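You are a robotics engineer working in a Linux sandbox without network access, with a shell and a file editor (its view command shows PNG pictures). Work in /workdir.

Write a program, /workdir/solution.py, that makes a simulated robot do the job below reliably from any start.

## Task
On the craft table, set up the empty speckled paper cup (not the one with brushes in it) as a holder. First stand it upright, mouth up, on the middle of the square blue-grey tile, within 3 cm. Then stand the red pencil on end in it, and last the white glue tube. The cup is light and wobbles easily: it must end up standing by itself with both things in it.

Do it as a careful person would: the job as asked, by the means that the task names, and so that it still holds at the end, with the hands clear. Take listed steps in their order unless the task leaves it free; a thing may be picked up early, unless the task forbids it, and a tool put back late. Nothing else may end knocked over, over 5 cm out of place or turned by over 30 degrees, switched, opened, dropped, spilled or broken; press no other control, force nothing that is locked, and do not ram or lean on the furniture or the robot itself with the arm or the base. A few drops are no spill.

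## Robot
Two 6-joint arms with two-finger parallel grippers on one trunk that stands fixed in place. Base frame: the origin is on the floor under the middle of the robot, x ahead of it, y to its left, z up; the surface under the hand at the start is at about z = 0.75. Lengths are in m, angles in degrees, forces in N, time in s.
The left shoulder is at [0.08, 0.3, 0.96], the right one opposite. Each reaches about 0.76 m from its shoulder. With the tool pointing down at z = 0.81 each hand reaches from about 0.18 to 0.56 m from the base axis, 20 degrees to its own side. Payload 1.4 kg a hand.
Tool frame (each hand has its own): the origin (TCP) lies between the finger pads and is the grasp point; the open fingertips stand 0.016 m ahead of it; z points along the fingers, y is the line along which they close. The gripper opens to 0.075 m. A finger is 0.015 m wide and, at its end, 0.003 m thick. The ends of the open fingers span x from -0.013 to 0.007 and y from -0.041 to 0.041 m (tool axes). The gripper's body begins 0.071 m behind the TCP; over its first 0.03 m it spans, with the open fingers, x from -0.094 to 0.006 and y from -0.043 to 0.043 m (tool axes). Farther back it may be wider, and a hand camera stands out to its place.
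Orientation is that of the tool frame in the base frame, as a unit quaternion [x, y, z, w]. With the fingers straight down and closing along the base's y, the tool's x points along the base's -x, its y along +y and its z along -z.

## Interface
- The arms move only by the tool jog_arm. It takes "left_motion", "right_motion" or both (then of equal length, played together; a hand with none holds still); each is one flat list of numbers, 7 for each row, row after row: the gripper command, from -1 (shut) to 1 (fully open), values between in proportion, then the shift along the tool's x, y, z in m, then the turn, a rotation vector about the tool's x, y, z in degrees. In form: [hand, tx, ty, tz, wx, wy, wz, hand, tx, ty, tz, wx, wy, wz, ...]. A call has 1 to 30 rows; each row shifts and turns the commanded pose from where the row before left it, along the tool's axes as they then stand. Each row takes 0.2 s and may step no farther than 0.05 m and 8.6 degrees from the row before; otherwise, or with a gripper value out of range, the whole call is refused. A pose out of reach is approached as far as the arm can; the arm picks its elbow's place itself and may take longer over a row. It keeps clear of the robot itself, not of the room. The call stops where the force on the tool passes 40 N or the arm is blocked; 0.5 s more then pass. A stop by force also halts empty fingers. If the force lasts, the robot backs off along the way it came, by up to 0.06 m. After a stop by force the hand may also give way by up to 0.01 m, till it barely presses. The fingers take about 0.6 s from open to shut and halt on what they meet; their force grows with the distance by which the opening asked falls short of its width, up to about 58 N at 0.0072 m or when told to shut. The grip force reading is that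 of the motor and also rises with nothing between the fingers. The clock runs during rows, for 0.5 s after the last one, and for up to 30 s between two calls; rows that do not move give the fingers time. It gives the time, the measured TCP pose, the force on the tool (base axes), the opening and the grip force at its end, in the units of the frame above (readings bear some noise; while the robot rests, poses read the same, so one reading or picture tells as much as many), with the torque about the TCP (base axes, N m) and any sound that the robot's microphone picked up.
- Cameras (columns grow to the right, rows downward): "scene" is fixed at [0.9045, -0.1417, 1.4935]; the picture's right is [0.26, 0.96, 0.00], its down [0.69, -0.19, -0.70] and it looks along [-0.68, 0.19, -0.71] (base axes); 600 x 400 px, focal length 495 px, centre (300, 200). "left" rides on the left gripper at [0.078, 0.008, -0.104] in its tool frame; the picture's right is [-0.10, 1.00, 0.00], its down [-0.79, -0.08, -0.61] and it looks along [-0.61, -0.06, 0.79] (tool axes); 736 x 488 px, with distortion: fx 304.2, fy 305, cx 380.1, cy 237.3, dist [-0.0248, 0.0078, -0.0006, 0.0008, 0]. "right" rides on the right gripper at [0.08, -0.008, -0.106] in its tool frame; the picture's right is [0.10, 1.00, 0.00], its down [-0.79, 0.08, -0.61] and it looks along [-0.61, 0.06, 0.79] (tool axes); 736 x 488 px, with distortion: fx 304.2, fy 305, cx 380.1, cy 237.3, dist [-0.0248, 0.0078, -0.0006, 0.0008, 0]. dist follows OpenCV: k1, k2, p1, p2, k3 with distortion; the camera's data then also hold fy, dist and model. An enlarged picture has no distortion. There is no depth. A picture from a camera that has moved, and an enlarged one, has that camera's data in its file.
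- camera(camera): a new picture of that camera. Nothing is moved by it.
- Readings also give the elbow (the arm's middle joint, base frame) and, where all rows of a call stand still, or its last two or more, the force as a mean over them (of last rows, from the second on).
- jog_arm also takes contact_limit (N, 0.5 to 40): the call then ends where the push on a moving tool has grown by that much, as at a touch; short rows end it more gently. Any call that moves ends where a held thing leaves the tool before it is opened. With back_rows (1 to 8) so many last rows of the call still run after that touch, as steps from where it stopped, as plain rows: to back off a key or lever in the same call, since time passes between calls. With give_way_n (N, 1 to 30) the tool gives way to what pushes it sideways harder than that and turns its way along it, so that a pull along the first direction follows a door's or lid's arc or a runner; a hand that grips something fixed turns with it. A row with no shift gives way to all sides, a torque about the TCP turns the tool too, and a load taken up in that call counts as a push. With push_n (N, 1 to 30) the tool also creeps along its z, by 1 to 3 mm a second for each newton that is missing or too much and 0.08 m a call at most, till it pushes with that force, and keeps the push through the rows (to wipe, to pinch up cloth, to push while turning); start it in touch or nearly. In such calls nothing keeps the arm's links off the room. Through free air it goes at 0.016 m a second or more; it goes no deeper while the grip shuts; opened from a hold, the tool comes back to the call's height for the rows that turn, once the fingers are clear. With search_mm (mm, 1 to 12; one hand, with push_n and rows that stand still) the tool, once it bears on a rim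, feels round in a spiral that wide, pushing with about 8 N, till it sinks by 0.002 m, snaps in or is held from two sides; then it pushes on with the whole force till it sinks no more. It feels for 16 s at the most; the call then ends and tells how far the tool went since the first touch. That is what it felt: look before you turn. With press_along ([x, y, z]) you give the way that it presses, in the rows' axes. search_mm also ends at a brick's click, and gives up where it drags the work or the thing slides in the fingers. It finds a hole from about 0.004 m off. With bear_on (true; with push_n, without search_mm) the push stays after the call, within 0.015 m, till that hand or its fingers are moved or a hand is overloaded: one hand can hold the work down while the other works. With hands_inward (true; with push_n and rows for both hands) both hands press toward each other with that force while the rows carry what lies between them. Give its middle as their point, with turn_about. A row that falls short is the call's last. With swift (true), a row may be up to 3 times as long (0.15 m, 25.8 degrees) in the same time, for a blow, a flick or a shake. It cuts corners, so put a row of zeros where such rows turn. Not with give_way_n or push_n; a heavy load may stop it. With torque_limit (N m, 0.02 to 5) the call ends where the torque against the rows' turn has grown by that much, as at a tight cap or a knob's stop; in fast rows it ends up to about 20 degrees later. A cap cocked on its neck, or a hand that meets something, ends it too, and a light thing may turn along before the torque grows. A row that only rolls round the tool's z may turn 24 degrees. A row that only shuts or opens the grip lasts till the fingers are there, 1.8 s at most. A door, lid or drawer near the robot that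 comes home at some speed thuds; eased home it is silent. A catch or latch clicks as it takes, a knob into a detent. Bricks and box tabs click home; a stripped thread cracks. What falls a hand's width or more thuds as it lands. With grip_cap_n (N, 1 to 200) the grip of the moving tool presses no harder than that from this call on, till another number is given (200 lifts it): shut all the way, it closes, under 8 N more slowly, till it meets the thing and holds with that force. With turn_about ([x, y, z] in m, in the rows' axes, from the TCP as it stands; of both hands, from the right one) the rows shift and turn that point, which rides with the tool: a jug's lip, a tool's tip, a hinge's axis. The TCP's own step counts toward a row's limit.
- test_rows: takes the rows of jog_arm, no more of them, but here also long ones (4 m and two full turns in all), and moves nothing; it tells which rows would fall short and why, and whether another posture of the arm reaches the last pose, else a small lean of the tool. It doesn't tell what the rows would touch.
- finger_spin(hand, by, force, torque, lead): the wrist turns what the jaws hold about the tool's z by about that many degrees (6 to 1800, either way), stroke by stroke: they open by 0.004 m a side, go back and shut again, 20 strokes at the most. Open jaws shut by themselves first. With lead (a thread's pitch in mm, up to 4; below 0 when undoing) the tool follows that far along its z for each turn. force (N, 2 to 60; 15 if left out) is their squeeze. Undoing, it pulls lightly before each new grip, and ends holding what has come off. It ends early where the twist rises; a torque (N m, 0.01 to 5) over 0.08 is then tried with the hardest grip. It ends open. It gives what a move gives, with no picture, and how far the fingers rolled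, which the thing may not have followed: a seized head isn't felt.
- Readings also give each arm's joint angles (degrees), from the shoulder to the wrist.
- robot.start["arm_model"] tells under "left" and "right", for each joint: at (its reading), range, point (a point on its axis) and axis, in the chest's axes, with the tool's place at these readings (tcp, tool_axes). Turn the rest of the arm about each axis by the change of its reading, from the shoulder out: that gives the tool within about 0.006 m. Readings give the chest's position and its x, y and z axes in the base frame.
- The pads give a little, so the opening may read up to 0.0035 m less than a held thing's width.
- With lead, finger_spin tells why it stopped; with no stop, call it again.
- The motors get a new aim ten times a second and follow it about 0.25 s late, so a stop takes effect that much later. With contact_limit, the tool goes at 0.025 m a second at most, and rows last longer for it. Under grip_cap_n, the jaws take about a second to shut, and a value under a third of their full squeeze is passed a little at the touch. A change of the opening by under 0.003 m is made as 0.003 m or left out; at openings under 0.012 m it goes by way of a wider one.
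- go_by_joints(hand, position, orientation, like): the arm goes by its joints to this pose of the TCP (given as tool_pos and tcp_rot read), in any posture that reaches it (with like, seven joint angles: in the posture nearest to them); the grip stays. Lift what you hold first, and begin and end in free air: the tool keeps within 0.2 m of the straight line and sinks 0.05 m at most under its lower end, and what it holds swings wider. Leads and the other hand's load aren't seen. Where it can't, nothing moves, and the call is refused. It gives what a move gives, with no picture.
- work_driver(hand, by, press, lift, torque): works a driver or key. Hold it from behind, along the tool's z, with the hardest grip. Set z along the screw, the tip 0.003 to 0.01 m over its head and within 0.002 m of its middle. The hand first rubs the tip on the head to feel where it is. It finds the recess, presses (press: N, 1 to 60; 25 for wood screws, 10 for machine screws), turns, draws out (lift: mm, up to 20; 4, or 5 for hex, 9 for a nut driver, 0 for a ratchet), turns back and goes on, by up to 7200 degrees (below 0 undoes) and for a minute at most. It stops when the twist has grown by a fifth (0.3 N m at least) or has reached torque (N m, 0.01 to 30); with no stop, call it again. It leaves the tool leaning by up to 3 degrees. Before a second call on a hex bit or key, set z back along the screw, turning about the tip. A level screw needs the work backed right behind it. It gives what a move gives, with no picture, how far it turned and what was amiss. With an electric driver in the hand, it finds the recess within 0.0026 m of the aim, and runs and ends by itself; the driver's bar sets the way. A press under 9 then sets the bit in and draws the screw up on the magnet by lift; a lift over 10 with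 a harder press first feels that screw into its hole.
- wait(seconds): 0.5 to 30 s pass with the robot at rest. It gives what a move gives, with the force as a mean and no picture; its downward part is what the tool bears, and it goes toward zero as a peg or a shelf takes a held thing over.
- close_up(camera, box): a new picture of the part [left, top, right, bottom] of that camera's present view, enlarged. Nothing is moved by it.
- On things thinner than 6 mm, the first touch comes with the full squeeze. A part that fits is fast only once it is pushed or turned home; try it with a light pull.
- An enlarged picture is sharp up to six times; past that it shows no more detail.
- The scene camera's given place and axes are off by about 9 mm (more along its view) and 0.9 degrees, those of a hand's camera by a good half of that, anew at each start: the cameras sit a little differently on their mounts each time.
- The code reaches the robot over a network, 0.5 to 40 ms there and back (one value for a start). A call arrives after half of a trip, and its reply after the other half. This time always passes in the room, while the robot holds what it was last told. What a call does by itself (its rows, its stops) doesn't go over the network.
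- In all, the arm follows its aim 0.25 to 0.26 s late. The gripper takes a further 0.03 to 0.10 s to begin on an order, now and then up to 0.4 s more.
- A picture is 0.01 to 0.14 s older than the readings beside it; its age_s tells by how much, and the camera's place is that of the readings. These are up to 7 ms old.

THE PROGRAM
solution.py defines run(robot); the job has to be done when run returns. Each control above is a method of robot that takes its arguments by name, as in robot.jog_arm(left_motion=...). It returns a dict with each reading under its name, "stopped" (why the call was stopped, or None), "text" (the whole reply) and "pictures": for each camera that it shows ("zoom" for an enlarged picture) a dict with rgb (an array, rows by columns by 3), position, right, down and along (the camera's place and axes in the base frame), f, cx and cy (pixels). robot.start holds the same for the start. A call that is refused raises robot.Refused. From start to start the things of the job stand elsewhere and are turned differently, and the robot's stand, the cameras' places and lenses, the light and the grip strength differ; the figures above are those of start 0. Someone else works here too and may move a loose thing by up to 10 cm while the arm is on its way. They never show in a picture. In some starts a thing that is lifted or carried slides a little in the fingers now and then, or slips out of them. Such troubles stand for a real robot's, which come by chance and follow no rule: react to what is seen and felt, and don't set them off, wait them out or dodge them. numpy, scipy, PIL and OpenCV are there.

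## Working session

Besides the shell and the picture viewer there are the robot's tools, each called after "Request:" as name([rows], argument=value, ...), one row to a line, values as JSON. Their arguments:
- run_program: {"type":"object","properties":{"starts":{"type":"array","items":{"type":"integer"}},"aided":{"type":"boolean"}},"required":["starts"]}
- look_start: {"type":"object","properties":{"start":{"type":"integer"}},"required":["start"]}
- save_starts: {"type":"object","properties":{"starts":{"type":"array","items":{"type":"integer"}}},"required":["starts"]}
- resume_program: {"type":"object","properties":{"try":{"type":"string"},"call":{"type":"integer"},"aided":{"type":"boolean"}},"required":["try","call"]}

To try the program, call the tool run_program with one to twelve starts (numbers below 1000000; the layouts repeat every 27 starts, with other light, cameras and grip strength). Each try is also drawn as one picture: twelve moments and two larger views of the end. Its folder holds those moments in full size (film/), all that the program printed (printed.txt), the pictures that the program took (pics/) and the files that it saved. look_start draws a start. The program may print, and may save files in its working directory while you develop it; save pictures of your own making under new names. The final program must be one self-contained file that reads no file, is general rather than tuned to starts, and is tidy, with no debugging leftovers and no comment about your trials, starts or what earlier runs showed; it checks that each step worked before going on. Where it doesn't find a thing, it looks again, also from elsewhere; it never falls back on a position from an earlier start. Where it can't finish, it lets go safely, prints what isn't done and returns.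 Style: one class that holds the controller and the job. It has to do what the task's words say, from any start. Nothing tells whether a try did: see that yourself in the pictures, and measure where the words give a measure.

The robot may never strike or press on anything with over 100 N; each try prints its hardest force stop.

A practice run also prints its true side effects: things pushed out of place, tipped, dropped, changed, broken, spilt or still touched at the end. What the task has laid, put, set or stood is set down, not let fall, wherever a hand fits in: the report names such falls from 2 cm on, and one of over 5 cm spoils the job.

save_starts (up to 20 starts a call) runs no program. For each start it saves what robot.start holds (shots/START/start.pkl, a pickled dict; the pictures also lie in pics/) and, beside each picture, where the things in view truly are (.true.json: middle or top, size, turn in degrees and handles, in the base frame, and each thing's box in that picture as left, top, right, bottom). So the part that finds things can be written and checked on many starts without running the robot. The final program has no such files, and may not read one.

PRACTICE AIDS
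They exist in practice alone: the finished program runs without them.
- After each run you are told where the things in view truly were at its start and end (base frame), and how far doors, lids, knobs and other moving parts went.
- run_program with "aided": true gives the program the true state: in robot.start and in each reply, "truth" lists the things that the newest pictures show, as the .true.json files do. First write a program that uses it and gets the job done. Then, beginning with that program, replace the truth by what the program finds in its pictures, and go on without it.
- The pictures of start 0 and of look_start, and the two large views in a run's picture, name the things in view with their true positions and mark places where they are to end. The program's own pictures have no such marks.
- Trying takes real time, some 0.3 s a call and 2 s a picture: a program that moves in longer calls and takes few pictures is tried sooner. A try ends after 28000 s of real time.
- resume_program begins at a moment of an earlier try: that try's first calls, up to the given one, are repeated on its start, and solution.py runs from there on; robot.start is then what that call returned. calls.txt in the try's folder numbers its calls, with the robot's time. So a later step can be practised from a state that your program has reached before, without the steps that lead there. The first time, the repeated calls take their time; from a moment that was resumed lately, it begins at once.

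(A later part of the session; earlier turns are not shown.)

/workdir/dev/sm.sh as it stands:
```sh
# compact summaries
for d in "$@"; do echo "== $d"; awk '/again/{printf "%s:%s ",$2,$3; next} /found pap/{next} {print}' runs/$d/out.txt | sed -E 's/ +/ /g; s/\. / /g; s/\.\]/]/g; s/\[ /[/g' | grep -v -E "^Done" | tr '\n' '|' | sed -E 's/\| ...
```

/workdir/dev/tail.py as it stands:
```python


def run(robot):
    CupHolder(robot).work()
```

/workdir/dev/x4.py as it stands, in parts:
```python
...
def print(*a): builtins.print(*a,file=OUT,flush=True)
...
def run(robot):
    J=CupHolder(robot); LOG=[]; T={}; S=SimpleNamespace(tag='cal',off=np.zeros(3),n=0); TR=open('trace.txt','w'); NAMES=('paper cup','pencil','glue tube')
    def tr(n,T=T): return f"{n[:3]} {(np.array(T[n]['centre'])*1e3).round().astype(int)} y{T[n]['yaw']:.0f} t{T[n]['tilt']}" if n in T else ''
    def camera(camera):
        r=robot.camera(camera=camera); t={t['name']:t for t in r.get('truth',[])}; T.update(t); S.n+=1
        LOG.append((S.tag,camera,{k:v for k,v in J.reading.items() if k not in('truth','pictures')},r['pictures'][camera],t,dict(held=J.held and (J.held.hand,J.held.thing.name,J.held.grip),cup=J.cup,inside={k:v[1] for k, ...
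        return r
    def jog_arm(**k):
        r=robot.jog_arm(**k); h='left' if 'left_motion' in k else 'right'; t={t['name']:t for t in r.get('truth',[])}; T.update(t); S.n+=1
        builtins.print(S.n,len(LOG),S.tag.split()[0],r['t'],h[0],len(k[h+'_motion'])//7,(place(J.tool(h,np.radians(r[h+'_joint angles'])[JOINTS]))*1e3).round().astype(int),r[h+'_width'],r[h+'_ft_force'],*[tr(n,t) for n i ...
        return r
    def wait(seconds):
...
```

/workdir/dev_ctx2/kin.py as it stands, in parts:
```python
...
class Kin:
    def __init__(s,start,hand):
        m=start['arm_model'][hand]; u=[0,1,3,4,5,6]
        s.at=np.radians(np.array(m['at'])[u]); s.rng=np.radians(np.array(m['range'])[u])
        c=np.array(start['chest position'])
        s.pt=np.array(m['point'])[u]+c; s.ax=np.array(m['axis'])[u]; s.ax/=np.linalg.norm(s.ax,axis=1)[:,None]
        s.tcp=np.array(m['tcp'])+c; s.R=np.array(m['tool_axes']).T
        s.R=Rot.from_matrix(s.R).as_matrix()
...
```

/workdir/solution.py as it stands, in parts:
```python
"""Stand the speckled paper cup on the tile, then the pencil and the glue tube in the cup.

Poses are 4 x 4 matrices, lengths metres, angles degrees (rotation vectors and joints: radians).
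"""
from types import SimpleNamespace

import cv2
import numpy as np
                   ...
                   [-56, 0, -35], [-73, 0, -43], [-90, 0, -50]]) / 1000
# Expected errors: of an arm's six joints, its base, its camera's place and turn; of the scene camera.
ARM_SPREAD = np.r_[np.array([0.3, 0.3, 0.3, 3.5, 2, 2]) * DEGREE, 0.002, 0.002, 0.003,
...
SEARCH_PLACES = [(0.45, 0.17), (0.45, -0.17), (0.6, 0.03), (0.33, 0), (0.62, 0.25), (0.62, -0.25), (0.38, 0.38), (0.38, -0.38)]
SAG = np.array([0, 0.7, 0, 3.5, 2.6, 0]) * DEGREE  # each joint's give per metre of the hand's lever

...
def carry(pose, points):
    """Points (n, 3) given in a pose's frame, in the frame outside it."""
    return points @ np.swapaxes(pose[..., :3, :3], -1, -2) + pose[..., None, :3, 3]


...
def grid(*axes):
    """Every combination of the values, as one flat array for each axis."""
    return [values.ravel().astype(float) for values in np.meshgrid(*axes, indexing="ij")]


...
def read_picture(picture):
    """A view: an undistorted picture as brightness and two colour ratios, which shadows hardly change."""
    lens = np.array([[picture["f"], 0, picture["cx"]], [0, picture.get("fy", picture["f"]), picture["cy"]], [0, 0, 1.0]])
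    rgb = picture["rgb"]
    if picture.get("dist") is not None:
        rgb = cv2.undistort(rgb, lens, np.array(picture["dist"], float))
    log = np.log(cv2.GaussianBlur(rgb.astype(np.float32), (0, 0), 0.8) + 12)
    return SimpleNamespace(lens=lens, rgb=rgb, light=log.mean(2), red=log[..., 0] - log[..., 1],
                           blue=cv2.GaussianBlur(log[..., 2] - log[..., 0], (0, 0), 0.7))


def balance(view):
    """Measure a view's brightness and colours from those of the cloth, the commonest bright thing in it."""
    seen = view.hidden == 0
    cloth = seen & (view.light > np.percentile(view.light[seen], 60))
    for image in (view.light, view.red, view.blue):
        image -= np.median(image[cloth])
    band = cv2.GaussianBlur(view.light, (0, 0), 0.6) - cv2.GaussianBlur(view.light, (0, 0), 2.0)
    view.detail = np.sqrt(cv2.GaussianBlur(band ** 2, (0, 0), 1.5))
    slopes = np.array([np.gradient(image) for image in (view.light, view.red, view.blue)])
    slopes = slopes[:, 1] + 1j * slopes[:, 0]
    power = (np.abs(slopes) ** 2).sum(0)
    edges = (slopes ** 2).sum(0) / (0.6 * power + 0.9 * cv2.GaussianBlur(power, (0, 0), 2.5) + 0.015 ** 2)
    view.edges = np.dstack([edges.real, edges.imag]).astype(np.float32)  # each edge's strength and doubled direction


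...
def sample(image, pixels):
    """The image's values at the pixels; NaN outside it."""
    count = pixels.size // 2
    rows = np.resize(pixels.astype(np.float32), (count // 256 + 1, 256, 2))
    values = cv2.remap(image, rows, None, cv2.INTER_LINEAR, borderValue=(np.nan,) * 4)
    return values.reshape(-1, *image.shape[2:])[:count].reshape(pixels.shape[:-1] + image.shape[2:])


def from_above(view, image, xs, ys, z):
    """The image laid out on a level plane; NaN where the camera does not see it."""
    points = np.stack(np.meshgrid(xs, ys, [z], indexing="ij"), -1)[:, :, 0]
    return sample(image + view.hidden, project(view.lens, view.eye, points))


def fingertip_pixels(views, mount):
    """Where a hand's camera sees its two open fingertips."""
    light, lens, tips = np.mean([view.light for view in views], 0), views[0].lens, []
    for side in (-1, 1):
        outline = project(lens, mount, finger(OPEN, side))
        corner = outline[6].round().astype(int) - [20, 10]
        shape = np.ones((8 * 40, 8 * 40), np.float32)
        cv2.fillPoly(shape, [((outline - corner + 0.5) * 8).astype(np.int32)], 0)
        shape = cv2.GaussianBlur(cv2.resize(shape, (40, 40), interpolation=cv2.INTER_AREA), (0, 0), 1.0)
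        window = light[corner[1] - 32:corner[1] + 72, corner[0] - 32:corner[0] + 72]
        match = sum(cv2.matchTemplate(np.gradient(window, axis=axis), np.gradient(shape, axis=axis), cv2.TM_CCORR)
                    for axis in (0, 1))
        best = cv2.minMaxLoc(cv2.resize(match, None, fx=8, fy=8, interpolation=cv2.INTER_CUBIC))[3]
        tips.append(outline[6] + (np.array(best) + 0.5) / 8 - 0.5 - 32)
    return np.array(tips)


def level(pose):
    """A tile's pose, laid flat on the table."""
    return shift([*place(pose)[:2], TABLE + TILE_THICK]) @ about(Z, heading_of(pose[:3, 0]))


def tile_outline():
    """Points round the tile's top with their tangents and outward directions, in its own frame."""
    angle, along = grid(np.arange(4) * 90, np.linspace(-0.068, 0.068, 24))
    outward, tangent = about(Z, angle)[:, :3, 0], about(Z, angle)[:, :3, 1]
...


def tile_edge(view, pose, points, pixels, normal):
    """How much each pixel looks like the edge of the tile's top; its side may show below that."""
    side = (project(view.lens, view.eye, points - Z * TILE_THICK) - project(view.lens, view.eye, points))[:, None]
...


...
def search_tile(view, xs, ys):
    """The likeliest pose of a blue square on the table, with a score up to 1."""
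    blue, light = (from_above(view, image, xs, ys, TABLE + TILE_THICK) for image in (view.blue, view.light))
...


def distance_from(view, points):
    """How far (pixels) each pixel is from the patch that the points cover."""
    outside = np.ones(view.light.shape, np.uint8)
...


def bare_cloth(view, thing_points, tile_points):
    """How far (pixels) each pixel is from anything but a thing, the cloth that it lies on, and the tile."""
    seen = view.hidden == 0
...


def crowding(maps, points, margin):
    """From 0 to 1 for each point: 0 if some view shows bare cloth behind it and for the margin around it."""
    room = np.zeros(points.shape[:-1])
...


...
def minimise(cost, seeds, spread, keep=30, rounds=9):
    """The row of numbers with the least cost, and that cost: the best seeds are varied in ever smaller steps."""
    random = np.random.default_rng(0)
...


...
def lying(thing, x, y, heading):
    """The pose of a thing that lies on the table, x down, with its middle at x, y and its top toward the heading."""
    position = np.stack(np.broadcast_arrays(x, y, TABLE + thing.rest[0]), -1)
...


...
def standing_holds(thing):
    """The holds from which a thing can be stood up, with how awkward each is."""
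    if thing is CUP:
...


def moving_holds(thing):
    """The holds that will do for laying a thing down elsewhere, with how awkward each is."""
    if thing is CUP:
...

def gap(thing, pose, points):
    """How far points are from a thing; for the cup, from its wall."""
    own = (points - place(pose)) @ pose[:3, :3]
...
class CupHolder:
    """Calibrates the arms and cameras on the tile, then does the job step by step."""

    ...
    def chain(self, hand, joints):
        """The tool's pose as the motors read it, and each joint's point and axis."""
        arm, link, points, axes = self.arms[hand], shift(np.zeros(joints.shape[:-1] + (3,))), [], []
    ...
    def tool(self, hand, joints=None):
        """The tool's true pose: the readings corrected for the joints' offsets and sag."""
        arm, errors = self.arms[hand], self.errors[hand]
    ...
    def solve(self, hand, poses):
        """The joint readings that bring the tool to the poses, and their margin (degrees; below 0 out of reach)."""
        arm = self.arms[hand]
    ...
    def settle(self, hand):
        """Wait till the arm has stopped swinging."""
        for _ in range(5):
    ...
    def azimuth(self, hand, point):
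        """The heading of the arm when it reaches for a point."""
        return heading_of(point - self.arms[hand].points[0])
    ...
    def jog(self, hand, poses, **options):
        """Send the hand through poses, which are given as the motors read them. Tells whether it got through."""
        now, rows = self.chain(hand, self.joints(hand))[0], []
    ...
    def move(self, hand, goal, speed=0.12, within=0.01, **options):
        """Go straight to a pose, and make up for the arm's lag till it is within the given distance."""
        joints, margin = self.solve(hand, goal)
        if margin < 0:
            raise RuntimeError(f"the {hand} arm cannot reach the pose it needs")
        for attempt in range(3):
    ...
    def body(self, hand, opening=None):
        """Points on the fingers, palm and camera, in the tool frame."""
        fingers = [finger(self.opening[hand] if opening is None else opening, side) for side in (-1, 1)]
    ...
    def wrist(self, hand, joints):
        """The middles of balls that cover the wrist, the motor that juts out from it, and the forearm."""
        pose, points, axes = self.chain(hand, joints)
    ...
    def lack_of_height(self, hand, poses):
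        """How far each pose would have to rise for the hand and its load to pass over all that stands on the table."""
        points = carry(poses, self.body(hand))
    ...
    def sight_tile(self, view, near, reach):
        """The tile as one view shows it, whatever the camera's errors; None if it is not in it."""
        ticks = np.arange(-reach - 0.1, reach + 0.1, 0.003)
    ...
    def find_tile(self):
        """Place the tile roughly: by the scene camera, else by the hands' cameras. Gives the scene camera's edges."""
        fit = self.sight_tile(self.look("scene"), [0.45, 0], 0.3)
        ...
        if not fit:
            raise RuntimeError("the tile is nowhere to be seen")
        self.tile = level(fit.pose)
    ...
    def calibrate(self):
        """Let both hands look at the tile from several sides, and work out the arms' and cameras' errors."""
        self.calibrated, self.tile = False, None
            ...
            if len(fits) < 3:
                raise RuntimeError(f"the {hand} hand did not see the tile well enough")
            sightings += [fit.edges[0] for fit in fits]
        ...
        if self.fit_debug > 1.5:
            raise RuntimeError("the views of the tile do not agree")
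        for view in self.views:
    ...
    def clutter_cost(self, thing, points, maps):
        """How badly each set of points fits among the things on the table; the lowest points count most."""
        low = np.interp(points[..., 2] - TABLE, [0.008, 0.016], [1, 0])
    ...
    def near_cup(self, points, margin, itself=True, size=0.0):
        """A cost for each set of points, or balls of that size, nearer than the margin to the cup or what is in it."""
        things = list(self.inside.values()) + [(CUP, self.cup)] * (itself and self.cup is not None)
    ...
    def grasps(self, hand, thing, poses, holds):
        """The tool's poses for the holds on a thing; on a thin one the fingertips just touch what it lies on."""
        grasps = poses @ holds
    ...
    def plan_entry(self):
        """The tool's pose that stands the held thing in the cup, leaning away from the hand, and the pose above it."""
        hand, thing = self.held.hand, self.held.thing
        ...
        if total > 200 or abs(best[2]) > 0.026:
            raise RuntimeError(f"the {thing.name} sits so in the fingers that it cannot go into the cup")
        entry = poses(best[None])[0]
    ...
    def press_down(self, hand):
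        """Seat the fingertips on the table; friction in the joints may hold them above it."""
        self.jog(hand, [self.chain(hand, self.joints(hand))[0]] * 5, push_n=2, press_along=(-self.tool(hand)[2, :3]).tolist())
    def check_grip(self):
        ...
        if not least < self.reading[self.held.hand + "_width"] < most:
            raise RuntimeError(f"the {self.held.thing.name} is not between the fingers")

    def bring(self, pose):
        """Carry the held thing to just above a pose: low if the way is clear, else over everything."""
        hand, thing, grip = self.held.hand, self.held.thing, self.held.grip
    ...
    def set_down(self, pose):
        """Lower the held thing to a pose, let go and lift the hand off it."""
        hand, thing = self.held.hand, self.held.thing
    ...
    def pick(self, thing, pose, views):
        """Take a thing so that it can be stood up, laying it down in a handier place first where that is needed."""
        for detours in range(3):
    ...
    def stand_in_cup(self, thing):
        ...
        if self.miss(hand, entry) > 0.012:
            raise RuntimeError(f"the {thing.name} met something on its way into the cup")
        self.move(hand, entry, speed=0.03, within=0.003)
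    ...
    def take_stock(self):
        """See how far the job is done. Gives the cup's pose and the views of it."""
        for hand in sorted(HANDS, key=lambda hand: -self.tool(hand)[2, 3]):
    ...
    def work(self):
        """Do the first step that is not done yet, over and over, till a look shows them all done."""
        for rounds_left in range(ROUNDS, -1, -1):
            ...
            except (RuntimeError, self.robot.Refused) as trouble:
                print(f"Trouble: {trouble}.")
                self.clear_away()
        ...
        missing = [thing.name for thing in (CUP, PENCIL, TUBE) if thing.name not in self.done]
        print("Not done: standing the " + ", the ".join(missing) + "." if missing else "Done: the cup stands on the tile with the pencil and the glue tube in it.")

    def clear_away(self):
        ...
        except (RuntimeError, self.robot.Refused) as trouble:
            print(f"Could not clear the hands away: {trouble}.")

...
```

View /workdir/runs/016_start80/film.png

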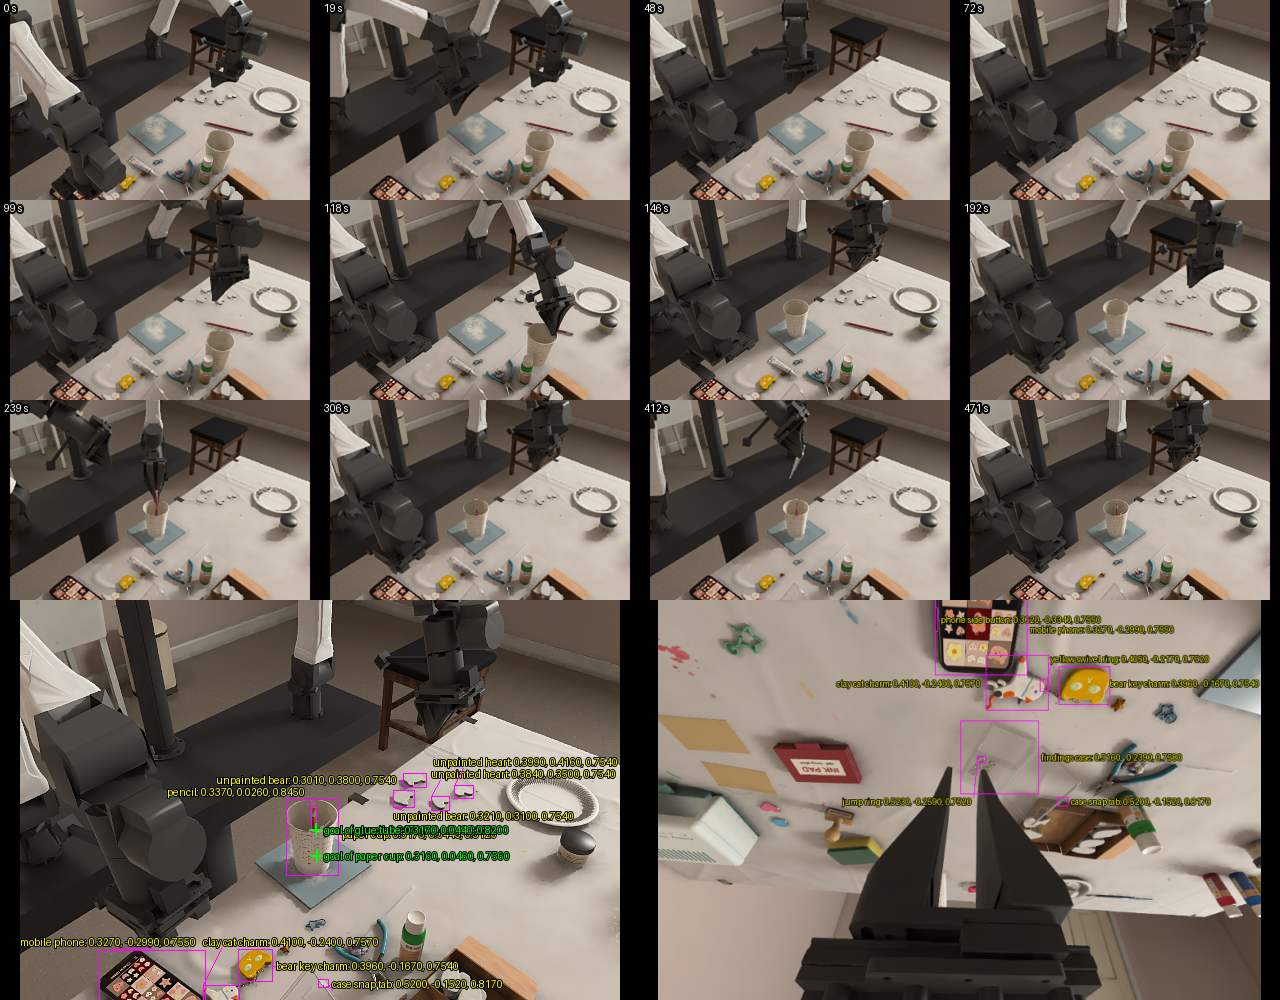

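```bash
mkdir -p /workdir/dev_ctx4 && cp /workdir/dev/p[0-9].py /workdir/dev/x4.py /workdir/dev_ctx4/ && cd /workdir && cat > dev/p1.py <<'EOF'
"""Stand the speckled paper cup on the tile, then the pencil and the glue tube in the cup.

The arms and cameras are first calibrated on the tile. Things are found by laying their known shapes over the
pictures. Before each step, and at the end, the robot looks at the cup to see how far the job is done.

Poses are 4 x 4 matrices, lengths metres, angles degrees (rotation vectors and joints: radians).
"""
from types import SimpleNamespace

import cv2
import numpy as np
from scipy import ndimage
from scipy.optimize import least_squares
from scipy.spatial.transform import Rotation

X, Y, Z = np.eye(3)
DEGREE = np.pi / 180
HANDS = ("left", "right")
JOINTS = [0, 1, 3, 4, 5, 6]  # those of the seven readings that move

TABLE = 0.75
TILE_SIDE, TILE_THICK = 0.15, 0.006
CUP_FLOOR = 0.009
SAFE_HEIGHT = 0.885  # over all that stands on the table
LIFT = 0.028  # how high a thing is carried where its way is clear
ROUNDS = 14  # tries at the job's steps, in all

OPEN, NARROW = 0.075, 0.014  # the gripper's full opening, and one that hides little from its camera
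PAD = np.array([0.001, 0, 0.011])  # where a thin thing lies between the fingertips
WRIST_RADIUS = 0.045
SAG = np.array([0, 0.7, 0, 3.5, 2.6, 0]) * DEGREE  # each joint's give per metre of the hand's lever
# A finger's edges as (x, thickness, z) in the tool frame: along its back to the tip, then along its flare.
FINGER = np.array([[7, 24, -56], [7, 19, -37], [7, 14, -25], [7, 9, -13], [7, 5, 0], [7, 2.5, 16], [7, 0, 16],
                   [-2, 0, 16], [-12, 0, 9], [-19, 0, 3], [-29, 0, -13], [-39, 0, -28],
                   [-56, 0, -35], [-73, 0, -43], [-90, 0, -50]]) / 1000
TIP = 6  # the fingertip's row in FINGER
# A hand camera's place and rotation vector (degrees) in the tool frame.
MOUNT = {"left": ([0.0797, 0.008, -0.106], [-28.46, -31.41, 91.77]),
         "right": ([0.0797, -0.008, -0.106], [-30.53, -27.73, 81.10])}

# Expected errors: of an arm's six joints, its base, its camera's place and turn; of the scene camera.
ARM_SPREAD = np.r_[np.array([0.3, 0.3, 0.3, 3.5, 2, 2]) * DEGREE, 0.002, 0.002, 0.003,
                   0.005, 0.005, 0.007, np.full(3, 0.5 * DEGREE)]
SCENE_SPREAD = np.r_[0.008, 0.008, 0.015, np.full(3, 0.8 * DEGREE)]
# The views of the tile that an arm is calibrated on: distance, tilt, heading, roll.
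CALIBRATION_VIEWS = [(0.25, 25, 0, 0), (0.17, 15, 15, -80), (0.17, 15, -15, 80), (0.19, 45, 0, 0)]
# Places that cover the table, for the hands to look at when a thing is missing.
SEARCH_PLACES = [(0.45, 0.17), (0.45, -0.17), (0.6, 0.03), (0.33, 0),
                 (0.62, 0.25), (0.62, -0.25), (0.38, 0.38), (0.38, -0.38)]


# ---------------------------------------------------------------- geometry

def unit(vector):
    return vector / (np.linalg.norm(vector, axis=-1, keepdims=True) + 1e-12)


def shift(vector):
    vector = np.asarray(vector, float)
    pose = np.zeros(vector.shape[:-1] + (4, 4)) + np.eye(4)
    pose[..., :3, 3] = vector
    return pose


def turn(vector):
    vector = np.asarray(vector, float)
    pose = np.zeros(vector.shape[:-1] + (4, 4)) + np.eye(4)
    pose[..., :3, :3] = Rotation.from_rotvec(vector.reshape(-1, 3)).as_matrix().reshape(vector.shape + (3,))
    return pose


def about(axis, degrees):
    return turn(np.radians(degrees)[..., None] * axis)


def nudge(six):
    return shift(six[..., :3]) @ turn(six[..., 3:])


def frame(position, axes):
    return shift(position) @ turn(Rotation.from_matrix(np.transpose(axes)).as_rotvec())


def rotation_vector(pose):
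    return Rotation.from_matrix(pose[..., :3, :3].reshape(-1, 3, 3)).as_rotvec().reshape(pose.shape[:-2] + (3,))


def place(pose):
    return pose[..., :3, 3]


def carry(pose, points):
    """Points (n, 3) given in a pose's frame, in the frame outside it."""
    return points @ np.swapaxes(pose[..., :3, :3], -1, -2) + pose[..., None, :3, 3]


def pointing(position, heading, tilt, roll=0.0):
    """The tool pose that leans from straight down toward a heading."""
    return shift(position) @ about(Z, heading) @ about(Y, 180.0 - tilt) @ about(Z, roll)


def heading_of(vector):
    return np.degrees(np.arctan2(vector[..., 1], vector[..., 0]))


def grid(*axes):
    """Every combination of the values, as one flat array for each axis."""
    return [values.ravel().astype(float) for values in np.meshgrid(*axes, indexing="ij")]


def other(hand):
    return HANDS[1 - HANDS.index(hand)]


def outward(hand):
    """The sign of y on the hand's own side."""
    return 1 if hand == "left" else -1


def finger(width, side):
    return (FINGER + Y * width / 2) * [1, side, 1]


def fittest(cost, rows, count):
    costs = np.concatenate([cost(rows[i:i + 1000]) for i in range(0, len(rows), 1000)])
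    return rows[costs.argsort()[:count]]


def minimise(cost, seeds, spread, keep=30, rounds=9):
    """The row of numbers with the least cost, and that cost: the best seeds are varied in ever smaller steps."""
    random = np.random.default_rng(0)
    for step in range(rounds):
        best = fittest(cost, seeds, keep)
        variation = random.normal(size=(16 * len(best), len(spread))) * spread * 0.72 ** step
        seeds = np.vstack([best, np.repeat(best, 16, 0) + variation])
    return best[0], cost(best[:1])[0]


# ---------------------------------------------------------------- pictures

def blur(image, sigma):
    return cv2.GaussianBlur(image, (0, 0), sigma)


def ramp(image, none, full):
    return np.clip((image - none) / (full - none), 0, 1)


def read_picture(picture):
    """A view: an undistorted picture as brightness and two colour ratios, which shadows hardly change."""
    fx, fy = picture["f"], picture.get("fy", picture["f"])
    lens = np.array([[fx, 0, picture["cx"]], [0, fy, picture["cy"]], [0, 0, 1.0]])
    rgb = picture["rgb"]
    if picture.get("dist") is not None:
        rgb = cv2.undistort(rgb, lens, np.array(picture["dist"], float))
    log = np.log(blur(rgb.astype(np.float32), 0.8) + 12)
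    return SimpleNamespace(lens=lens, rgb=rgb, light=log.mean(2), red=log[..., 0] - log[..., 1],
                           blue=blur(log[..., 2] - log[..., 0], 0.7))


def balance(view):
    """Measure a view's brightness and colours from those of the cloth, the commonest bright thing in it."""
    seen = view.hidden == 0
    cloth = seen & (view.light > np.percentile(view.light[seen], 60))
    for image in (view.light, view.red, view.blue):
        image -= np.median(image[cloth])


def add_texture(view):
    """Give a view its maps of fine detail and of edges (each edge's strength and doubled direction)."""
    view.detail = np.sqrt(blur((blur(view.light, 0.6) - blur(view.light, 2.0)) ** 2, 1.5))
    slopes = np.array([np.gradient(image) for image in (view.light, view.red, view.blue)])
    slopes = slopes[:, 1] + 1j * slopes[:, 0]
    power = (np.abs(slopes) ** 2).sum(0)
    edges = (slopes ** 2).sum(0) / (0.6 * power + 0.9 * blur(power, 2.5) + 0.015 ** 2)
    view.edges = np.dstack([edges.real, edges.imag]).astype(np.float32)


def redness(view):
    return ramp(view.red, 0.12, 0.4) * ramp(view.red + view.blue, -0.4, -0.2)


def printed_white(view):
    neutral = ramp(np.abs(view.red), 0.16, 0.08) * ramp(np.abs(view.blue - 0.04), 0.24, 0.14)
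    return neutral * ramp(view.detail, 0.006, 0.016) * ramp(view.light, -1.5, -0.9)


def speckled_cream(view):
    """Specks, unlike edges, have contrast in every direction."""
    cream = ramp(np.abs(view.blue + 0.15), 0.35, 0.22) * ramp(np.abs(view.red), 0.2, 0.1) * ramp(view.light, -1.2, -0.7)
    slopes = np.gradient(view.light)
    xx, yy, xy = (blur(slopes[i] * slopes[j], 3) for i, j in ((0, 0), (1, 1), (0, 1)))
    specks = np.sqrt(np.maximum(xx + yy - np.hypot(xx - yy, 2 * xy), 0))
    return ramp(specks, 0.006, 0.016) * blur(cream, 3)


def project(lens, eye, points):
    seen = (points - place(eye)) @ eye[:3, :3]
    return seen[..., :2] / np.maximum(seen[..., 2:], 1e-3) * lens.diagonal()[:2] + lens[:2, 2]


def pixels_of(view, points):
    return project(view.lens, view.eye, points)


def sample(image, pixels):
    """The image's values at the pixels; NaN outside it."""
    count = pixels.size // 2
    rows = np.resize(pixels.astype(np.float32), (count // 256 + 1, 256, 2))
    values = cv2.remap(image, rows, None, cv2.INTER_LINEAR, borderValue=(np.nan,) * 4)
    return values.reshape(-1, *image.shape[2:])[:count].reshape(pixels.shape[:-1] + image.shape[2:])


def from_above(view, image, xs, ys, z):
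    """The image laid out on a level plane; NaN where the camera does not see it."""
    points = np.stack(np.meshgrid(xs, ys, [z], indexing="ij"), -1)[:, :, 0]
    return sample(image + view.hidden, pixels_of(view, points))


def gripper_mask(view, mount, width, margin):
    """The pixels of a hand's view that its own gripper covers, with a margin."""
    corners = ((0.007, -0.06), (0.007, 0.06), (-0.09, 0.06), (-0.09, -0.06))
    palm = project(view.lens, mount, np.array([[x, y, -0.05] for x, y in corners]))
    own = np.zeros(view.light.shape, np.uint8)
    for part in [project(view.lens, mount, finger(width, side)) for side in (-1, 1)] + [palm]:
        cv2.fillPoly(own, [part.astype(np.int32)], 1)
    own[int(palm[:2, 1].max()):] = 1
    return cv2.distanceTransform(1 - own, cv2.DIST_L2, 3) < margin


def fingertip_pixels(views, mount):
    """Where a hand's camera sees its two open fingertips."""
    light, lens, tips = np.mean([view.light for view in views], 0), views[0].lens, []
    for side in (-1, 1):
        outline = project(lens, mount, finger(OPEN, side))
        corner = outline[TIP].round().astype(int) - [20, 10]
        shape = np.ones((8 * 40, 8 * 40), np.float32)
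        cv2.fillPoly(shape, [((outline - corner + 0.5) * 8).astype(np.int32)], 0)
        shape = blur(cv2.resize(shape, (40, 40), interpolation=cv2.INTER_AREA), 1.0)
        window = light[corner[1] - 32:corner[1] + 72, corner[0] - 32:corner[0] + 72]
        match = sum(cv2.matchTemplate(np.gradient(window, axis=axis), np.gradient(shape, axis=axis), cv2.TM_CCORR)
                    for axis in (0, 1))
        best = cv2.minMaxLoc(cv2.resize(match, None, fx=8, fy=8, interpolation=cv2.INTER_CUBIC))[3]
        tips.append(outline[TIP] + (np.array(best) + 0.5) / 8 - 0.5 - 32)
    return np.array(tips)


def distance_from(view, points):
    """How far (pixels) each pixel is from the patch that the points cover."""
    outside = np.ones(view.light.shape, np.uint8)
    cv2.fillConvexPoly(outside, cv2.convexHull(pixels_of(view, points).clip(-999, 1999).astype(np.int32)), 0)
    return cv2.distanceTransform(outside, cv2.DIST_L2, 3)


def bare_cloth(view, thing_points, tile_points):
    """How far (pixels) each pixel is from anything but a thing, the cloth that it lies on, and the tile."""
    seen = view.hidden == 0
    grain = np.percentile(view.detail[seen & (np.abs(view.light) < 0.15)], 35) * np.exp(-0.7 * view.light.clip(-0.8, 0))
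    nearby = cv2.dilate(view.detail, np.ones((11, 11), np.uint8))
    smooth = view.detail < np.maximum(np.maximum(0.006, 1.9 * grain), 0.25 * nearby)
    neutral = seen & (np.hypot(view.red, view.blue / 1.5) < 0.13)
    plain = np.uint8(neutral & smooth & (view.light > -0.8))
    plain = cv2.morphologyEx(plain, cv2.MORPH_OPEN, np.ones((5, 5), np.uint8))
    count, labels = cv2.connectedComponents(plain, connectivity=4)
    from_thing = distance_from(view, thing_points)
    around = np.bincount(labels[(from_thing > 14) & (from_thing < 24) & (plain > 0)], minlength=count)
    beside = np.minimum(from_thing, distance_from(view, tile_points))
    plain = (around > 0.12 * around.sum())[labels] | neutral & (beside < 18) | (beside < 6)
    _, labels, stats, _ = cv2.connectedComponentsWithStats(np.uint8(~plain))
    spot = stats[labels, cv2.CC_STAT_AREA] < 60
    return cv2.distanceTransform(np.uint8(seen & (plain | spot)), cv2.DIST_L2, 3)


def crowding(maps, points, margin):
    """From 0 to 1 for each point: 0 if some view shows bare cloth behind it and for the margin around it."""
    room = np.zeros(points.shape[:-1])
    for view, bare in maps:
        depth = (points - place(view.eye)) @ view.eye[:3, 2]
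        room = np.fmax(room, sample(bare, pixels_of(view, points)) * depth / view.lens[0, 0])
    return np.maximum(1 - room / margin, 0) * np.interp(points[..., 2] - TABLE, [0.075, 0.11], [1, 0])


# ---------------------------------------------------------------- the tile

def level(pose):
    """A tile's pose, laid flat on the table."""
    return shift([*place(pose)[:2], TABLE + TILE_THICK]) @ about(Z, heading_of(pose[:3, 0]))


def tile_outline():
    """Points round the tile's top with their tangents and outward directions, in its own frame."""
    angle, along = grid(np.arange(4) * 90, np.linspace(-0.068, 0.068, 24))
    out, tangent = about(Z, angle)[:, :3, 0], about(Z, angle)[:, :3, 1]
    return out * TILE_SIDE / 2 + tangent * along[:, None], tangent, out


def search_tile(view, xs, ys):
    """The likeliest pose of a blue square on the table, with a score up to 1."""
    blue, light = (from_above(view, image, xs, ys, TABLE + TILE_THICK) for image in (view.blue, view.light))
    cloth = light >= np.nanmedian(light)
    blue = np.clip((blue - np.median(blue[cloth])) / 0.12, 0, 1) * (light > np.median(light[cloth]) - 1)
    ticks = np.arange(-41, 42) * (xs[1] - xs[0])
    around = np.stack(np.meshgrid(ticks, ticks, indexing="ij"), -1)
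    scores = []
    for yaw in range(0, 90, 3):
        out = np.abs(around @ about(Z, yaw)[:2, :2]).max(-1) - TILE_SIDE / 2
        inner, outer = (out > -0.018) & (out < 0), (out > 0.002) & (out < 0.014)
        scores.append(cv2.filter2D(np.nan_to_num(blue), -1, inner / inner.sum() - outer / outer.sum(),
                                   borderType=cv2.BORDER_CONSTANT))
    turned, i, j = np.unravel_index(np.argmax(scores), np.shape(scores))
    return shift([xs[i], ys[j], TABLE + TILE_THICK]) @ about(Z, 3 * turned), np.max(scores)


def edge_strength(view, points, pixels, normal):
    """How much each pixel looks like the edge of the tile's top; its side may show below that."""
    side = (pixels_of(view, points - Z * TILE_THICK) - pixels_of(view, points))[:, None]
    side = np.maximum((side * normal).sum(-1, keepdims=True), 0)
    beyond = sample(view.blue, pixels + (side + 1.2) * normal)
    blue = sample(view.blue, pixels - 1.2 * normal) - beyond
    foot = sample(view.blue, pixels + (side - 1.2) * normal) - beyond
    step = np.abs(sample(view.light, pixels - normal) - sample(view.light, pixels + normal)) * (blue > 0.02)
    with_side = np.minimum(blue, 0.2) + 0.5 * np.clip(foot, -0.1, 0.1) + 0.5 * np.minimum(step, 0.4)
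    return np.where(side[..., 0] > 1.5, with_side, np.minimum(blue, 0.4) + 0.3 * step) / 0.05


def tile_edges(view, pose, reach):
    """The tile's edges in a view, within reach (pixels) of where the pose puts them."""
    own, tangent, out = tile_outline()
    here, ahead, outside = (pixels_of(view, carry(pose, own + 0.001 * step)) for step in (0, tangent, out))
    normal = unit(ahead - here)[:, ::-1] * [1, -1]
    normal *= np.sign(((outside - here) * normal).sum(1, keepdims=True))
    offsets = np.arange(-reach, reach + 0.01, 0.25)
    pixels = here[:, None] + offsets[:, None] * normal[:, None]
    score = edge_strength(view, carry(pose, own), pixels, normal[:, None]) + sample(view.hidden, pixels)
    seen = ~np.isnan(score).any(1)
    score = ndimage.uniform_filter1d(np.nan_to_num(score), 3, axis=0)
    best = score.argmax(1)
    good = seen & (score.max(1) > 1) & (best > 0) & (best < len(offsets) - 1)
    return SimpleNamespace(view=view, own=own[good], pixels=pixels[good, best[good]], normal=normal[good],
                           seen=seen.sum())


def edge_misses(edges, eye, pose):
    return ((project(edges.view.lens, eye, carry(pose, edges.own)) - edges.pixels) * edges.normal).sum(1)


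def fit_tile(view, pose, spread, reaches=(6, 3, 2)):
    """Move the tile's pose, about as far as the spread allows in its own axes, till its outline lies on the edges."""
    change = np.zeros(6)

    def misses(change):
        return edge_misses(edges, view.eye, pose @ nudge(change * spread))

    for reach in reaches:
        edges = tile_edges(view, pose @ nudge(change * spread), reach)
        change = least_squares(lambda change: np.r_[misses(change) * 5 / reach, change], change, loss="cauchy").x
    hits = (np.abs(misses(change)) < 1.2).sum()
    return SimpleNamespace(pose=pose @ nudge(change * spread), edges=edges, hits=hits, share=hits / max(edges.seen, 1))


# ---------------------------------------------------------------- the things

# A thing's frame has its origin at the foot and z along the axis.
#   shape: rows of height and the two half-widths; rest: the height of its middle and its slope when it lies
#   opening, squeeze: of the gripper when taking it; widths: between which the gripper's reading lies when it is held
#   heights, leans: where and how it is gripped for standing it up; middles: where for moving it
#   lean, foot: how it is to lean in the cup, and how far its foot is then ahead of the cup's axis
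#   colour: a view's map of it; coloured, across: where on the thing that shows
#   rings: edges across it (height, reach round it, count); weights: of edges and of colour on, beside and beyond it
#   enough: the likeness from which it counts as seen
CUP = SimpleNamespace(
    name="paper cup", length=0.113, shape=np.array([[0, 30, 30], [113, 41, 41]]) / 1000, rest=(0.035, -6.0),
    opening=0.032, squeeze=12, widths=(0.002, 0.013),
    colour=speckled_cream, coloured=(0.025, 0.095), across=(-0.6, -0.2, 0.2, 0.6),
    rings=((0, 0.7, 6), (0.113, 1.94, 32)), weights=(0.7, 0.3, -0.15, 0), enough=0.42)
PENCIL = SimpleNamespace(
    name="pencil", length=0.172, shape=np.array([[0, 3.6, 3.6], [172, 3.6, 3.6]]) / 1000, rest=(0.0036, 0.0),
    opening=0.028, squeeze=20, widths=(0.004, 0.011),
    heights=(0.125, 0.137), leans=(12, 4, -4), middles=(0.05, 0.068, 0.086), lean=14, foot=0.003,
    colour=redness, coloured=(0.0195, 0.1525), across=(0,),
    rings=((0, 0, 0),), weights=(0.25, 0.75, -0.6, -0.15), enough=0.65)
TUBE = SimpleNamespace(
    name="glue tube", length=0.12, shape=np.array([[0, 1, 12], [94, 8.5, 8.5], [98, 4.8, 4.8], [120, 3, 3]]) / 1000,
    rest=(0.006, -4.0), opening=0.034, squeeze=20, widths=(0.012, 0.026),
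    heights=(0.087,), leans=(22, 16, 10), middles=(0.047, 0.058), lean=24, foot=-0.013,
    colour=printed_white, coloured=(0.004, 0.116), across=(-0.25, 0.25),
    rings=((0, 0.4, 4), (0.093, 0.4, 4), (0.035, 0.2, 2), (0.05, 0.2, 2), (0.065, 0.2, 2)),
    weights=(0.65, 0.35, -0.2, -0.05), enough=0.45)


def radius(thing, z, column=2):
    return np.interp(z, thing.shape[:, 0], thing.shape[:, column])


def skin(thing, rings=9, around=8):
    """Points on a thing's surface, in its frame."""
    z, angle = grid(np.linspace(0, thing.length, rings), np.arange(around) * 2 * np.pi / around)
    return np.c_[radius(thing, z, 1) * np.cos(angle), radius(thing, z, 2) * np.sin(angle), z]


def middle(thing, pose):
    return place(pose) + pose[..., :3, 2] * thing.length / 2


def ends(thing, pose):
    return carry(pose, np.outer([0, thing.length], Z))


def end_for_end(thing):
    return shift(Z * thing.length) @ about(X, 180.0)


def is_upright(pose):
    return pose[2, 2] > 0.7


def lying(thing, x, y, heading):
    """The pose of a thing that lies on the table, x down, with its middle at x, y and its top toward the heading."""
    position = np.stack(np.broadcast_arrays(x, y, TABLE + thing.rest[0]), -1)
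    return shift(position) @ about(Z, heading) @ about(Y, 90 + thing.rest[1]) @ shift(-Z * thing.length / 2)


def gap(thing, pose, points):
    """How far points are from a thing; for the cup, from its wall."""
    own = (points - place(pose)) @ pose[:3, :3]
    height = np.clip(own[..., 2], 0, thing.length)
    outside = np.hypot(own[..., 0], own[..., 1]) - radius(thing, height)
    return np.hypot(outside if thing is CUP else np.maximum(outside, 0), own[..., 2] - height)


def rim_hold(side, lean):
    """The tool's pose in the cup's frame when it pinches the wall at the rim."""
    return shift(Y * side[:, None] * 0.038 + Z * (CUP.length - 0.005)) @ about(X, -6 * side) @ about(Y, 90 + lean)


def cross_hold(height, lean, twist):
    """The tool's pose in a thin thing's frame when it grips it at that height, the fingers leaning toward its foot."""
    return shift(Z * height[:, None]) @ about(Z, twist) @ about(Y, 90 + lean) @ shift(-PAD)


def either_end(thing, holds, awkward):
    return np.concatenate([holds, end_for_end(thing) @ holds]), np.tile(awkward, 2)


def standing_holds(thing):
    """The holds from which a thing can be stood up, with how awkward each is."""
    if thing is CUP:
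        side, lean = grid([1, -1], [40, 32, 48])
        return rim_hold(side, lean), np.abs(lean - 40) / 8
    height, lean, twist = grid(thing.heights, thing.leans, [0, -7, 7])
    holds, awkward = cross_hold(height, lean, twist), np.abs(lean - thing.leans[0]) / 6 + np.abs(twist) / 5
    return either_end(thing, holds, awkward) if thing is PENCIL else (holds, awkward)


def moving_holds(thing):
    """The holds that will do for laying a thing down elsewhere, with how awkward each is."""
    if thing is CUP:
        side, lean = grid([1, -1], [5, 15, 25])
        return rim_hold(side, lean), 0 * lean
    height, lean, twist = grid(thing.middles, [-30, -15, 0, 15], [0, -10, 10])
    awkward = np.abs(lean) / 30 + np.abs(twist) / 6 + np.abs(height - thing.length / 2) * 20
    return either_end(thing, cross_hold(height, lean, twist), awkward)


def surface(thing, eyes, z, part, out=0.0):
    """Points on a thing, or that far out, for eyes in its frame. part: 0 faces the eye, 1 is the outline, 2 behind."""
    flare = (radius(thing, thing.length) - radius(thing, 0)) / thing.length if thing is CUP else 0
    limb = np.arccos(np.clip((radius(thing, 0) + eyes[:, 2:] * flare) / np.hypot(eyes[:, :1], eyes[:, 1:2]), -1, 1))
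    angle = np.arctan2(eyes[:, 1:2], eyes[:, :1]) + part * np.pi / 2
    angle += np.arcsin(np.sin(part * np.pi / 2)) * (limb * 2 / np.pi - 1)
    cos, sin, a, b = np.cos(angle), np.sin(angle), radius(thing, z, 1), radius(thing, z, 2)
    size = np.hypot(a * cos, b * sin)
    return np.stack([(a * a / size + out) * cos, (b * b / size + out) * sin, z + 0 * cos], -1)


def likeness(view, thing, shown, sigma, cup=None):
    """A function that rates, up to 1, how well the view, blurred by sigma, shows the thing at each pose.

    A pose loses where less than the share `shown` of the thing is in sight. Given a cup, the thing is inside it.
    """
    image = blur(np.dstack([view.edges, thing.colour(view)]), sigma) + view.hidden[..., None]
    sides = grid(np.linspace(0.05, 0.95, 10) * thing.length, [-1, 1])
    rings = np.hstack([grid([z], np.linspace(-part, part, count)) for z, part, count in thing.rings])
    z, part = np.hstack([sides, rings])
    along = np.arange(len(z)) < len(sides[0])
    on = *grid(np.linspace(*thing.coloured, 12), thing.across), 0
    beside = *grid(np.linspace(*thing.coloured, 6), [-1, 1]), 0.008
    beyond = *grid(np.repeat(thing.coloured, 2) + [-0.008, -0.004, 0.004, 0.008], [0]), 0

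    def seen(points):
        values = sample(image, pixels_of(view, points))
        if cup is not None:
            ray, depth = place(view.eye) - points, cup[2, 3] + CUP.length - points[..., 2:]
            at_mouth = points + ray * depth / ray[..., 2:] - place(cup)
            values[(depth[..., 0] > 0) & (np.hypot(at_mouth[..., 0], at_mouth[..., 1]) > 0.036)] = np.nan
        return values

    def mean(values):
        return np.nansum(values, 1) / np.maximum(np.isfinite(values).sum(1), shown * values.shape[1])

    def score(poses):
        eyes = ((place(view.eye) - place(poses))[:, None] @ poses[:, :3, :3])[:, 0]
        here, ahead = (carry(poses, surface(thing, eyes, z + 0.001 * along * step, part + 0.02 * ~along * step))
                       for step in (0, 1))
        way = (pixels_of(view, ahead) - pixels_of(view, here)) @ [1, 1j]
        edges = -((seen(here)[..., :2] @ [1, 1j]).conj() * way ** 2).real / (np.abs(way) ** 2 + 1e-9)
        colours = [seen(carry(poses, surface(thing, eyes, *where)))[..., 2] for where in (on, beside, beyond)]
        return np.transpose([mean(values) for values in [edges] + colours]) @ thing.weights

    return score


# ---------------------------------------------------------------- the robot and its job

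class CupHolder:
    """Calibrates the arms and cameras on the tile, then does the job step by step."""

    def __init__(self, robot):
        self.robot, self.reading = robot, robot.start
        self.arms = {hand: self.read_arm(robot.start["arm_model"][hand]) for hand in HANDS}
        self.errors = {"left": np.zeros(15), "right": np.zeros(15), "scene": np.zeros(6)}
        self.calibrated = False
        self.opening = dict.fromkeys(HANDS, OPEN)
        self.tile = self.cup = None  # their poses
        self.held = None  # the hand, the thing in it, the tool's pose in its frame, and where it was taken from
        self.inside = {}  # the things in the cup with their poses, by name
        self.handled = set()  # the names of the things that have been gripped
        self.done = []  # the names of the things last seen in their places
        self.views = []  # the hands' latest views, newest first

    # ------------------------------------------------------------ kinematics

    def read_arm(self, model):
        chest = shift(self.reading["chest position"])
        return SimpleNamespace(
            home=np.radians(model["at"])[JOINTS], limits=np.radians(np.add(model["range"], [4, -4]))[JOINTS].T,
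            points=carry(chest, np.array(model["point"])[JOINTS]), axes=unit(np.array(model["axis"])[JOINTS]),
            tool=chest @ frame(model["tcp"], model["tool_axes"]))

    def joints(self, hand):
        return np.radians(self.reading[hand + "_joint angles"])[JOINTS]

    def width(self, hand):
        return self.reading[hand + "_width"]

    def chain(self, hand, joints):
        """The tool's pose as the motors read it, and each joint's point and axis."""
        arm, link, points, axes = self.arms[hand], shift(np.zeros(joints.shape[:-1] + (3,))), [], []
        for i, (point, axis) in enumerate(zip(arm.points, arm.axes)):
            points.append(link[..., :3, :3] @ point + place(link))
            axes.append(link[..., :3, :3] @ axis)
            link = link @ shift(point) @ turn(axis * (joints - arm.home)[..., i, None]) @ shift(-point)
        return link @ arm.tool, np.stack(points, -2), np.stack(axes, -2)

    def as_read(self, hand, joints=None):
        return self.chain(hand, self.joints(hand) if joints is None else joints)[0]

    def tool(self, hand, joints=None):
        """The tool's true pose: the readings corrected for the joints' offsets and sag."""
        arm, errors = self.arms[hand], self.errors[hand]
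        joints = self.joints(hand) if joints is None else joints
        pose, points, axes = self.chain(hand, joints)
        lever = (np.cross(carry(pose, np.array([[-0.044, 0, -0.11]])) - points, -Z) * axes).sum(-1)
        zeroed = place(arm.tool) - place(self.as_read(hand, arm.home + errors[:6] * [0, 0, 0, 1, 1, 1]))
        return shift(zeroed + errors[6:9]) @ self.as_read(hand, joints + errors[:6] + SAG * lever)

    def solve(self, hand, poses):
        """The joint readings that bring the tool to the poses, and their margin (degrees; below 0 out of reach)."""
        arm = self.arms[hand]
        joints = np.zeros(poses.shape[:-2] + (6,)) + arm.home
        for _ in range(24):
            _, points, axes = self.chain(hand, joints)
            now = self.tool(hand, joints)
            miss = np.concatenate([place(poses) - place(now), 0.2 * rotation_vector(poses @ np.linalg.inv(now))], -1)
            rates = np.concatenate([np.cross(axes, place(now)[..., None, :] - points), 0.2 * axes], -1)
            damped = rates @ np.swapaxes(rates, -1, -2) + 2e-4 * np.eye(6)
            change = np.linalg.solve(damped, rates @ miss[..., None])[..., 0]
            change /= np.maximum(np.abs(change).max(-1, keepdims=True) / 0.4, 1)
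            joints = np.clip(joints + change, *arm.limits)
        margin = np.minimum(joints - arm.limits[0], arm.limits[1] - joints).min(-1) / DEGREE
        return joints, np.where(np.linalg.norm(miss, axis=-1) < 0.001, margin, -1)

    def azimuth(self, hand, point):
        """The heading of the arm when it reaches for a point."""
        return heading_of(point - self.arms[hand].points[0])

    def body(self, hand, opening=None):
        """Points on the fingers, palm and camera, in the tool frame."""
        fingers = [finger(self.opening[hand] if opening is None else opening, side) for side in (-1, 1)]
        palm = np.transpose(grid(np.linspace(-0.094, 0.006, 5), np.linspace(-0.045, 0.045, 4), [-0.071]))
        back = np.transpose(grid([-0.094, 0.006], [-0.045, 0.045], [-0.11]))
        camera = np.transpose(grid([-0.016, 0.016], [-0.016, 0.016], [-0.016, 0.016])) + MOUNT[hand][0]
        return np.vstack(fingers + [palm, back, camera])

    def wrist(self, hand, joints):
        """The middles of balls that cover the wrist, the motor that juts out from it, and the forearm."""
        pose, points, axes = self.chain(hand, joints)
        column = carry(pose, np.array([[-0.045, 0, -0.125], [-0.045, 0, -0.166]]))
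        motor = column[..., 1:, :] + axes[..., 4:5, :] * np.sign(self.arms[hand].axes[4, 0]) * 0.06
        forearm = points[..., 3:4, :] + (points[..., 2:3, :] - points[..., 3:4, :]) * [[0], [0.2], [0.4]]
        return np.concatenate([column, motor, (motor + forearm[..., :1, :]) / 2, forearm], -2)

    def mount(self, hand):
        position, degrees = MOUNT[hand]
        return shift(position) @ nudge(self.errors[hand][9:]) @ turn(np.radians(degrees))

    def eye(self, view):
        """The true pose of the camera that took a view."""
        if view.camera == "scene":
            return view.given @ nudge(self.errors["scene"])
        return self.tool(view.camera, view.joints) @ self.mount(view.camera)
EOF
cat > dev/p2.py <<'EOF'

    # ------------------------------------------------------------ moving

    def jog(self, hand, poses, **options):
        """Send the hand through poses, which are given as the motors read them. Tells whether it got through."""
        now, rows = self.as_read(hand), []
        for pose in poses:
            step, now = np.linalg.inv(now) @ pose, pose
            rows.append(np.r_[2 * self.opening[hand] / OPEN - 1, place(step), rotation_vector(step) / DEGREE])
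        for first in range(0, len(rows), 30):
            motion = {hand + "_motion": np.ravel(rows[first:first + 30]).tolist()}
            self.reading = self.robot.jog_arm(**motion, **options)
            lag = place(poses[:first + 30][-1]) - place(self.as_read(hand))
            if self.reading["stopped"] or np.linalg.norm(lag) > 0.03:
                return False
        return True

    def held_up(self, hand):
        return RuntimeError(f"the {hand} arm did not get where it was sent ({self.reading['stopped'] or 'it lags'})")

    def line(self, hand, goal, speed):
        """Poses of the tool, as the motors read it, on a straight and gently eased way to a goal."""
        start, (end, margin) = self.joints(hand), self.solve(hand, goal)
        if margin < 0:
            raise RuntimeError(f"the {hand} arm cannot reach the pose it needs")
        first, last = self.as_read(hand, np.array([start, end]))
        length = np.linalg.norm(place(last) - place(first))
        swing = max(np.abs(end - start).max(), np.linalg.norm(rotation_vector(last @ np.linalg.inv(first))))
        rows = int(np.ceil(1.6 * max(length / (0.2 * speed), swing / (5 * DEGREE), 0.6)))
        part = (1 - np.cos(np.pi * np.arange(1, rows + 1) / rows))[:, None] / 2
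        poses = self.as_read(hand, start + part * (end - start))
        poses[:, :3, 3] = place(first) + part * (place(last) - place(first))
        return poses

    def miss(self, hand, goal):
        return np.linalg.norm(place(self.tool(hand)) - place(goal))

    def move(self, hand, goal, speed=0.12, within=0.01):
        """Go straight to a pose, and make up for the arm's lag till it is within the given distance."""
        for _ in range(3):
            if not self.jog(hand, self.line(hand, goal, speed)):
                raise self.held_up(hand)
            if self.miss(hand, goal) < within:
                break

    def lack_of_height(self, hand, poses):
        """How far each pose would have to rise for the hand and its load to pass over all that stands on the table."""
        points = carry(poses, self.body(hand))
        if self.held and self.held.hand == hand:
            load = carry(poses @ np.linalg.inv(self.held.grip), skin(self.held.thing))
            points = np.concatenate([points, load - Z * 0.03], -2)
        safe = SAFE_HEIGHT
        if self.cup is not None:
            distance = np.linalg.norm((points - place(self.cup))[..., :2], axis=-1)
            safe = np.interp(distance, [0.09, 0.12], [safe + (0.07 if self.inside else 0.005), safe])
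        return np.maximum((safe - points[..., 2]).max(-1), 0)

    def high_way(self, hand, end, speed):
        """Poses of the tool, as the motors read it, on an eased way to a posture: up, across and down."""
        way = np.linspace(self.joints(hand), end, 16)
        for _ in range(2):
            poses = self.tool(hand, way)
            lack = ndimage.maximum_filter1d(self.lack_of_height(hand, poses), 3)
            way = self.solve(hand, shift(Z * lack[:, None]) @ poses)[0]
        way = np.vstack([self.joints(hand), way, end])
        lengths = np.linalg.norm(np.diff(place(self.as_read(hand, way)), axis=0), axis=1)
        swings = np.abs(np.diff(np.c_[way, way[:, 1:4].sum(1)], axis=0)).max(1)
        rows = np.r_[0, np.cumsum(np.maximum(lengths / (0.2 * speed), swings / (4 * DEGREE)) + 1e-6)]
        count = int(rows[-1]) + 4
        pace = np.minimum(np.minimum(np.arange(1, count + 1) / 2, np.arange(count, 0, -1) / 4), 1)
        ticks = np.cumsum(pace) * rows[-1] / pace.sum()
        return self.as_read(hand, np.transpose([np.interp(ticks, rows, joint) for joint in way.T]))

    def travel(self, hand, goal, speed=0.2):
        """Go to a pose over the top of everything."""
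        end = self.solve(hand, goal)[0]
        for tries_left in (2, 1, 0):
            if self.jog(hand, self.high_way(hand, end, speed)):
                break
            if self.reading["stopped"] or not tries_left:
                raise self.held_up(hand)
        if self.miss(hand, goal) > 0.008:
            self.move(hand, goal)

    def park(self, hand):
        rest = self.tool(hand, self.arms[hand].home) @ about(Y, -15.0) @ shift(-Z * 0.06)
        if self.miss(hand, rest) > 0.02:
            self.travel(hand, rest)

    def park_both(self):
        for hand in sorted(HANDS, key=lambda hand: -self.tool(hand)[2, 3]):
            self.park(hand)

    def grip(self, hand, opening, **options):
        self.opening[hand] = opening
        self.jog(hand, [self.as_read(hand)] * 3, **options)

    def settle(self, hand):
        """Wait till the arm has stopped swinging."""
        for _ in range(5):
            before = self.joints(hand)
            self.reading = self.robot.wait(seconds=0.5)
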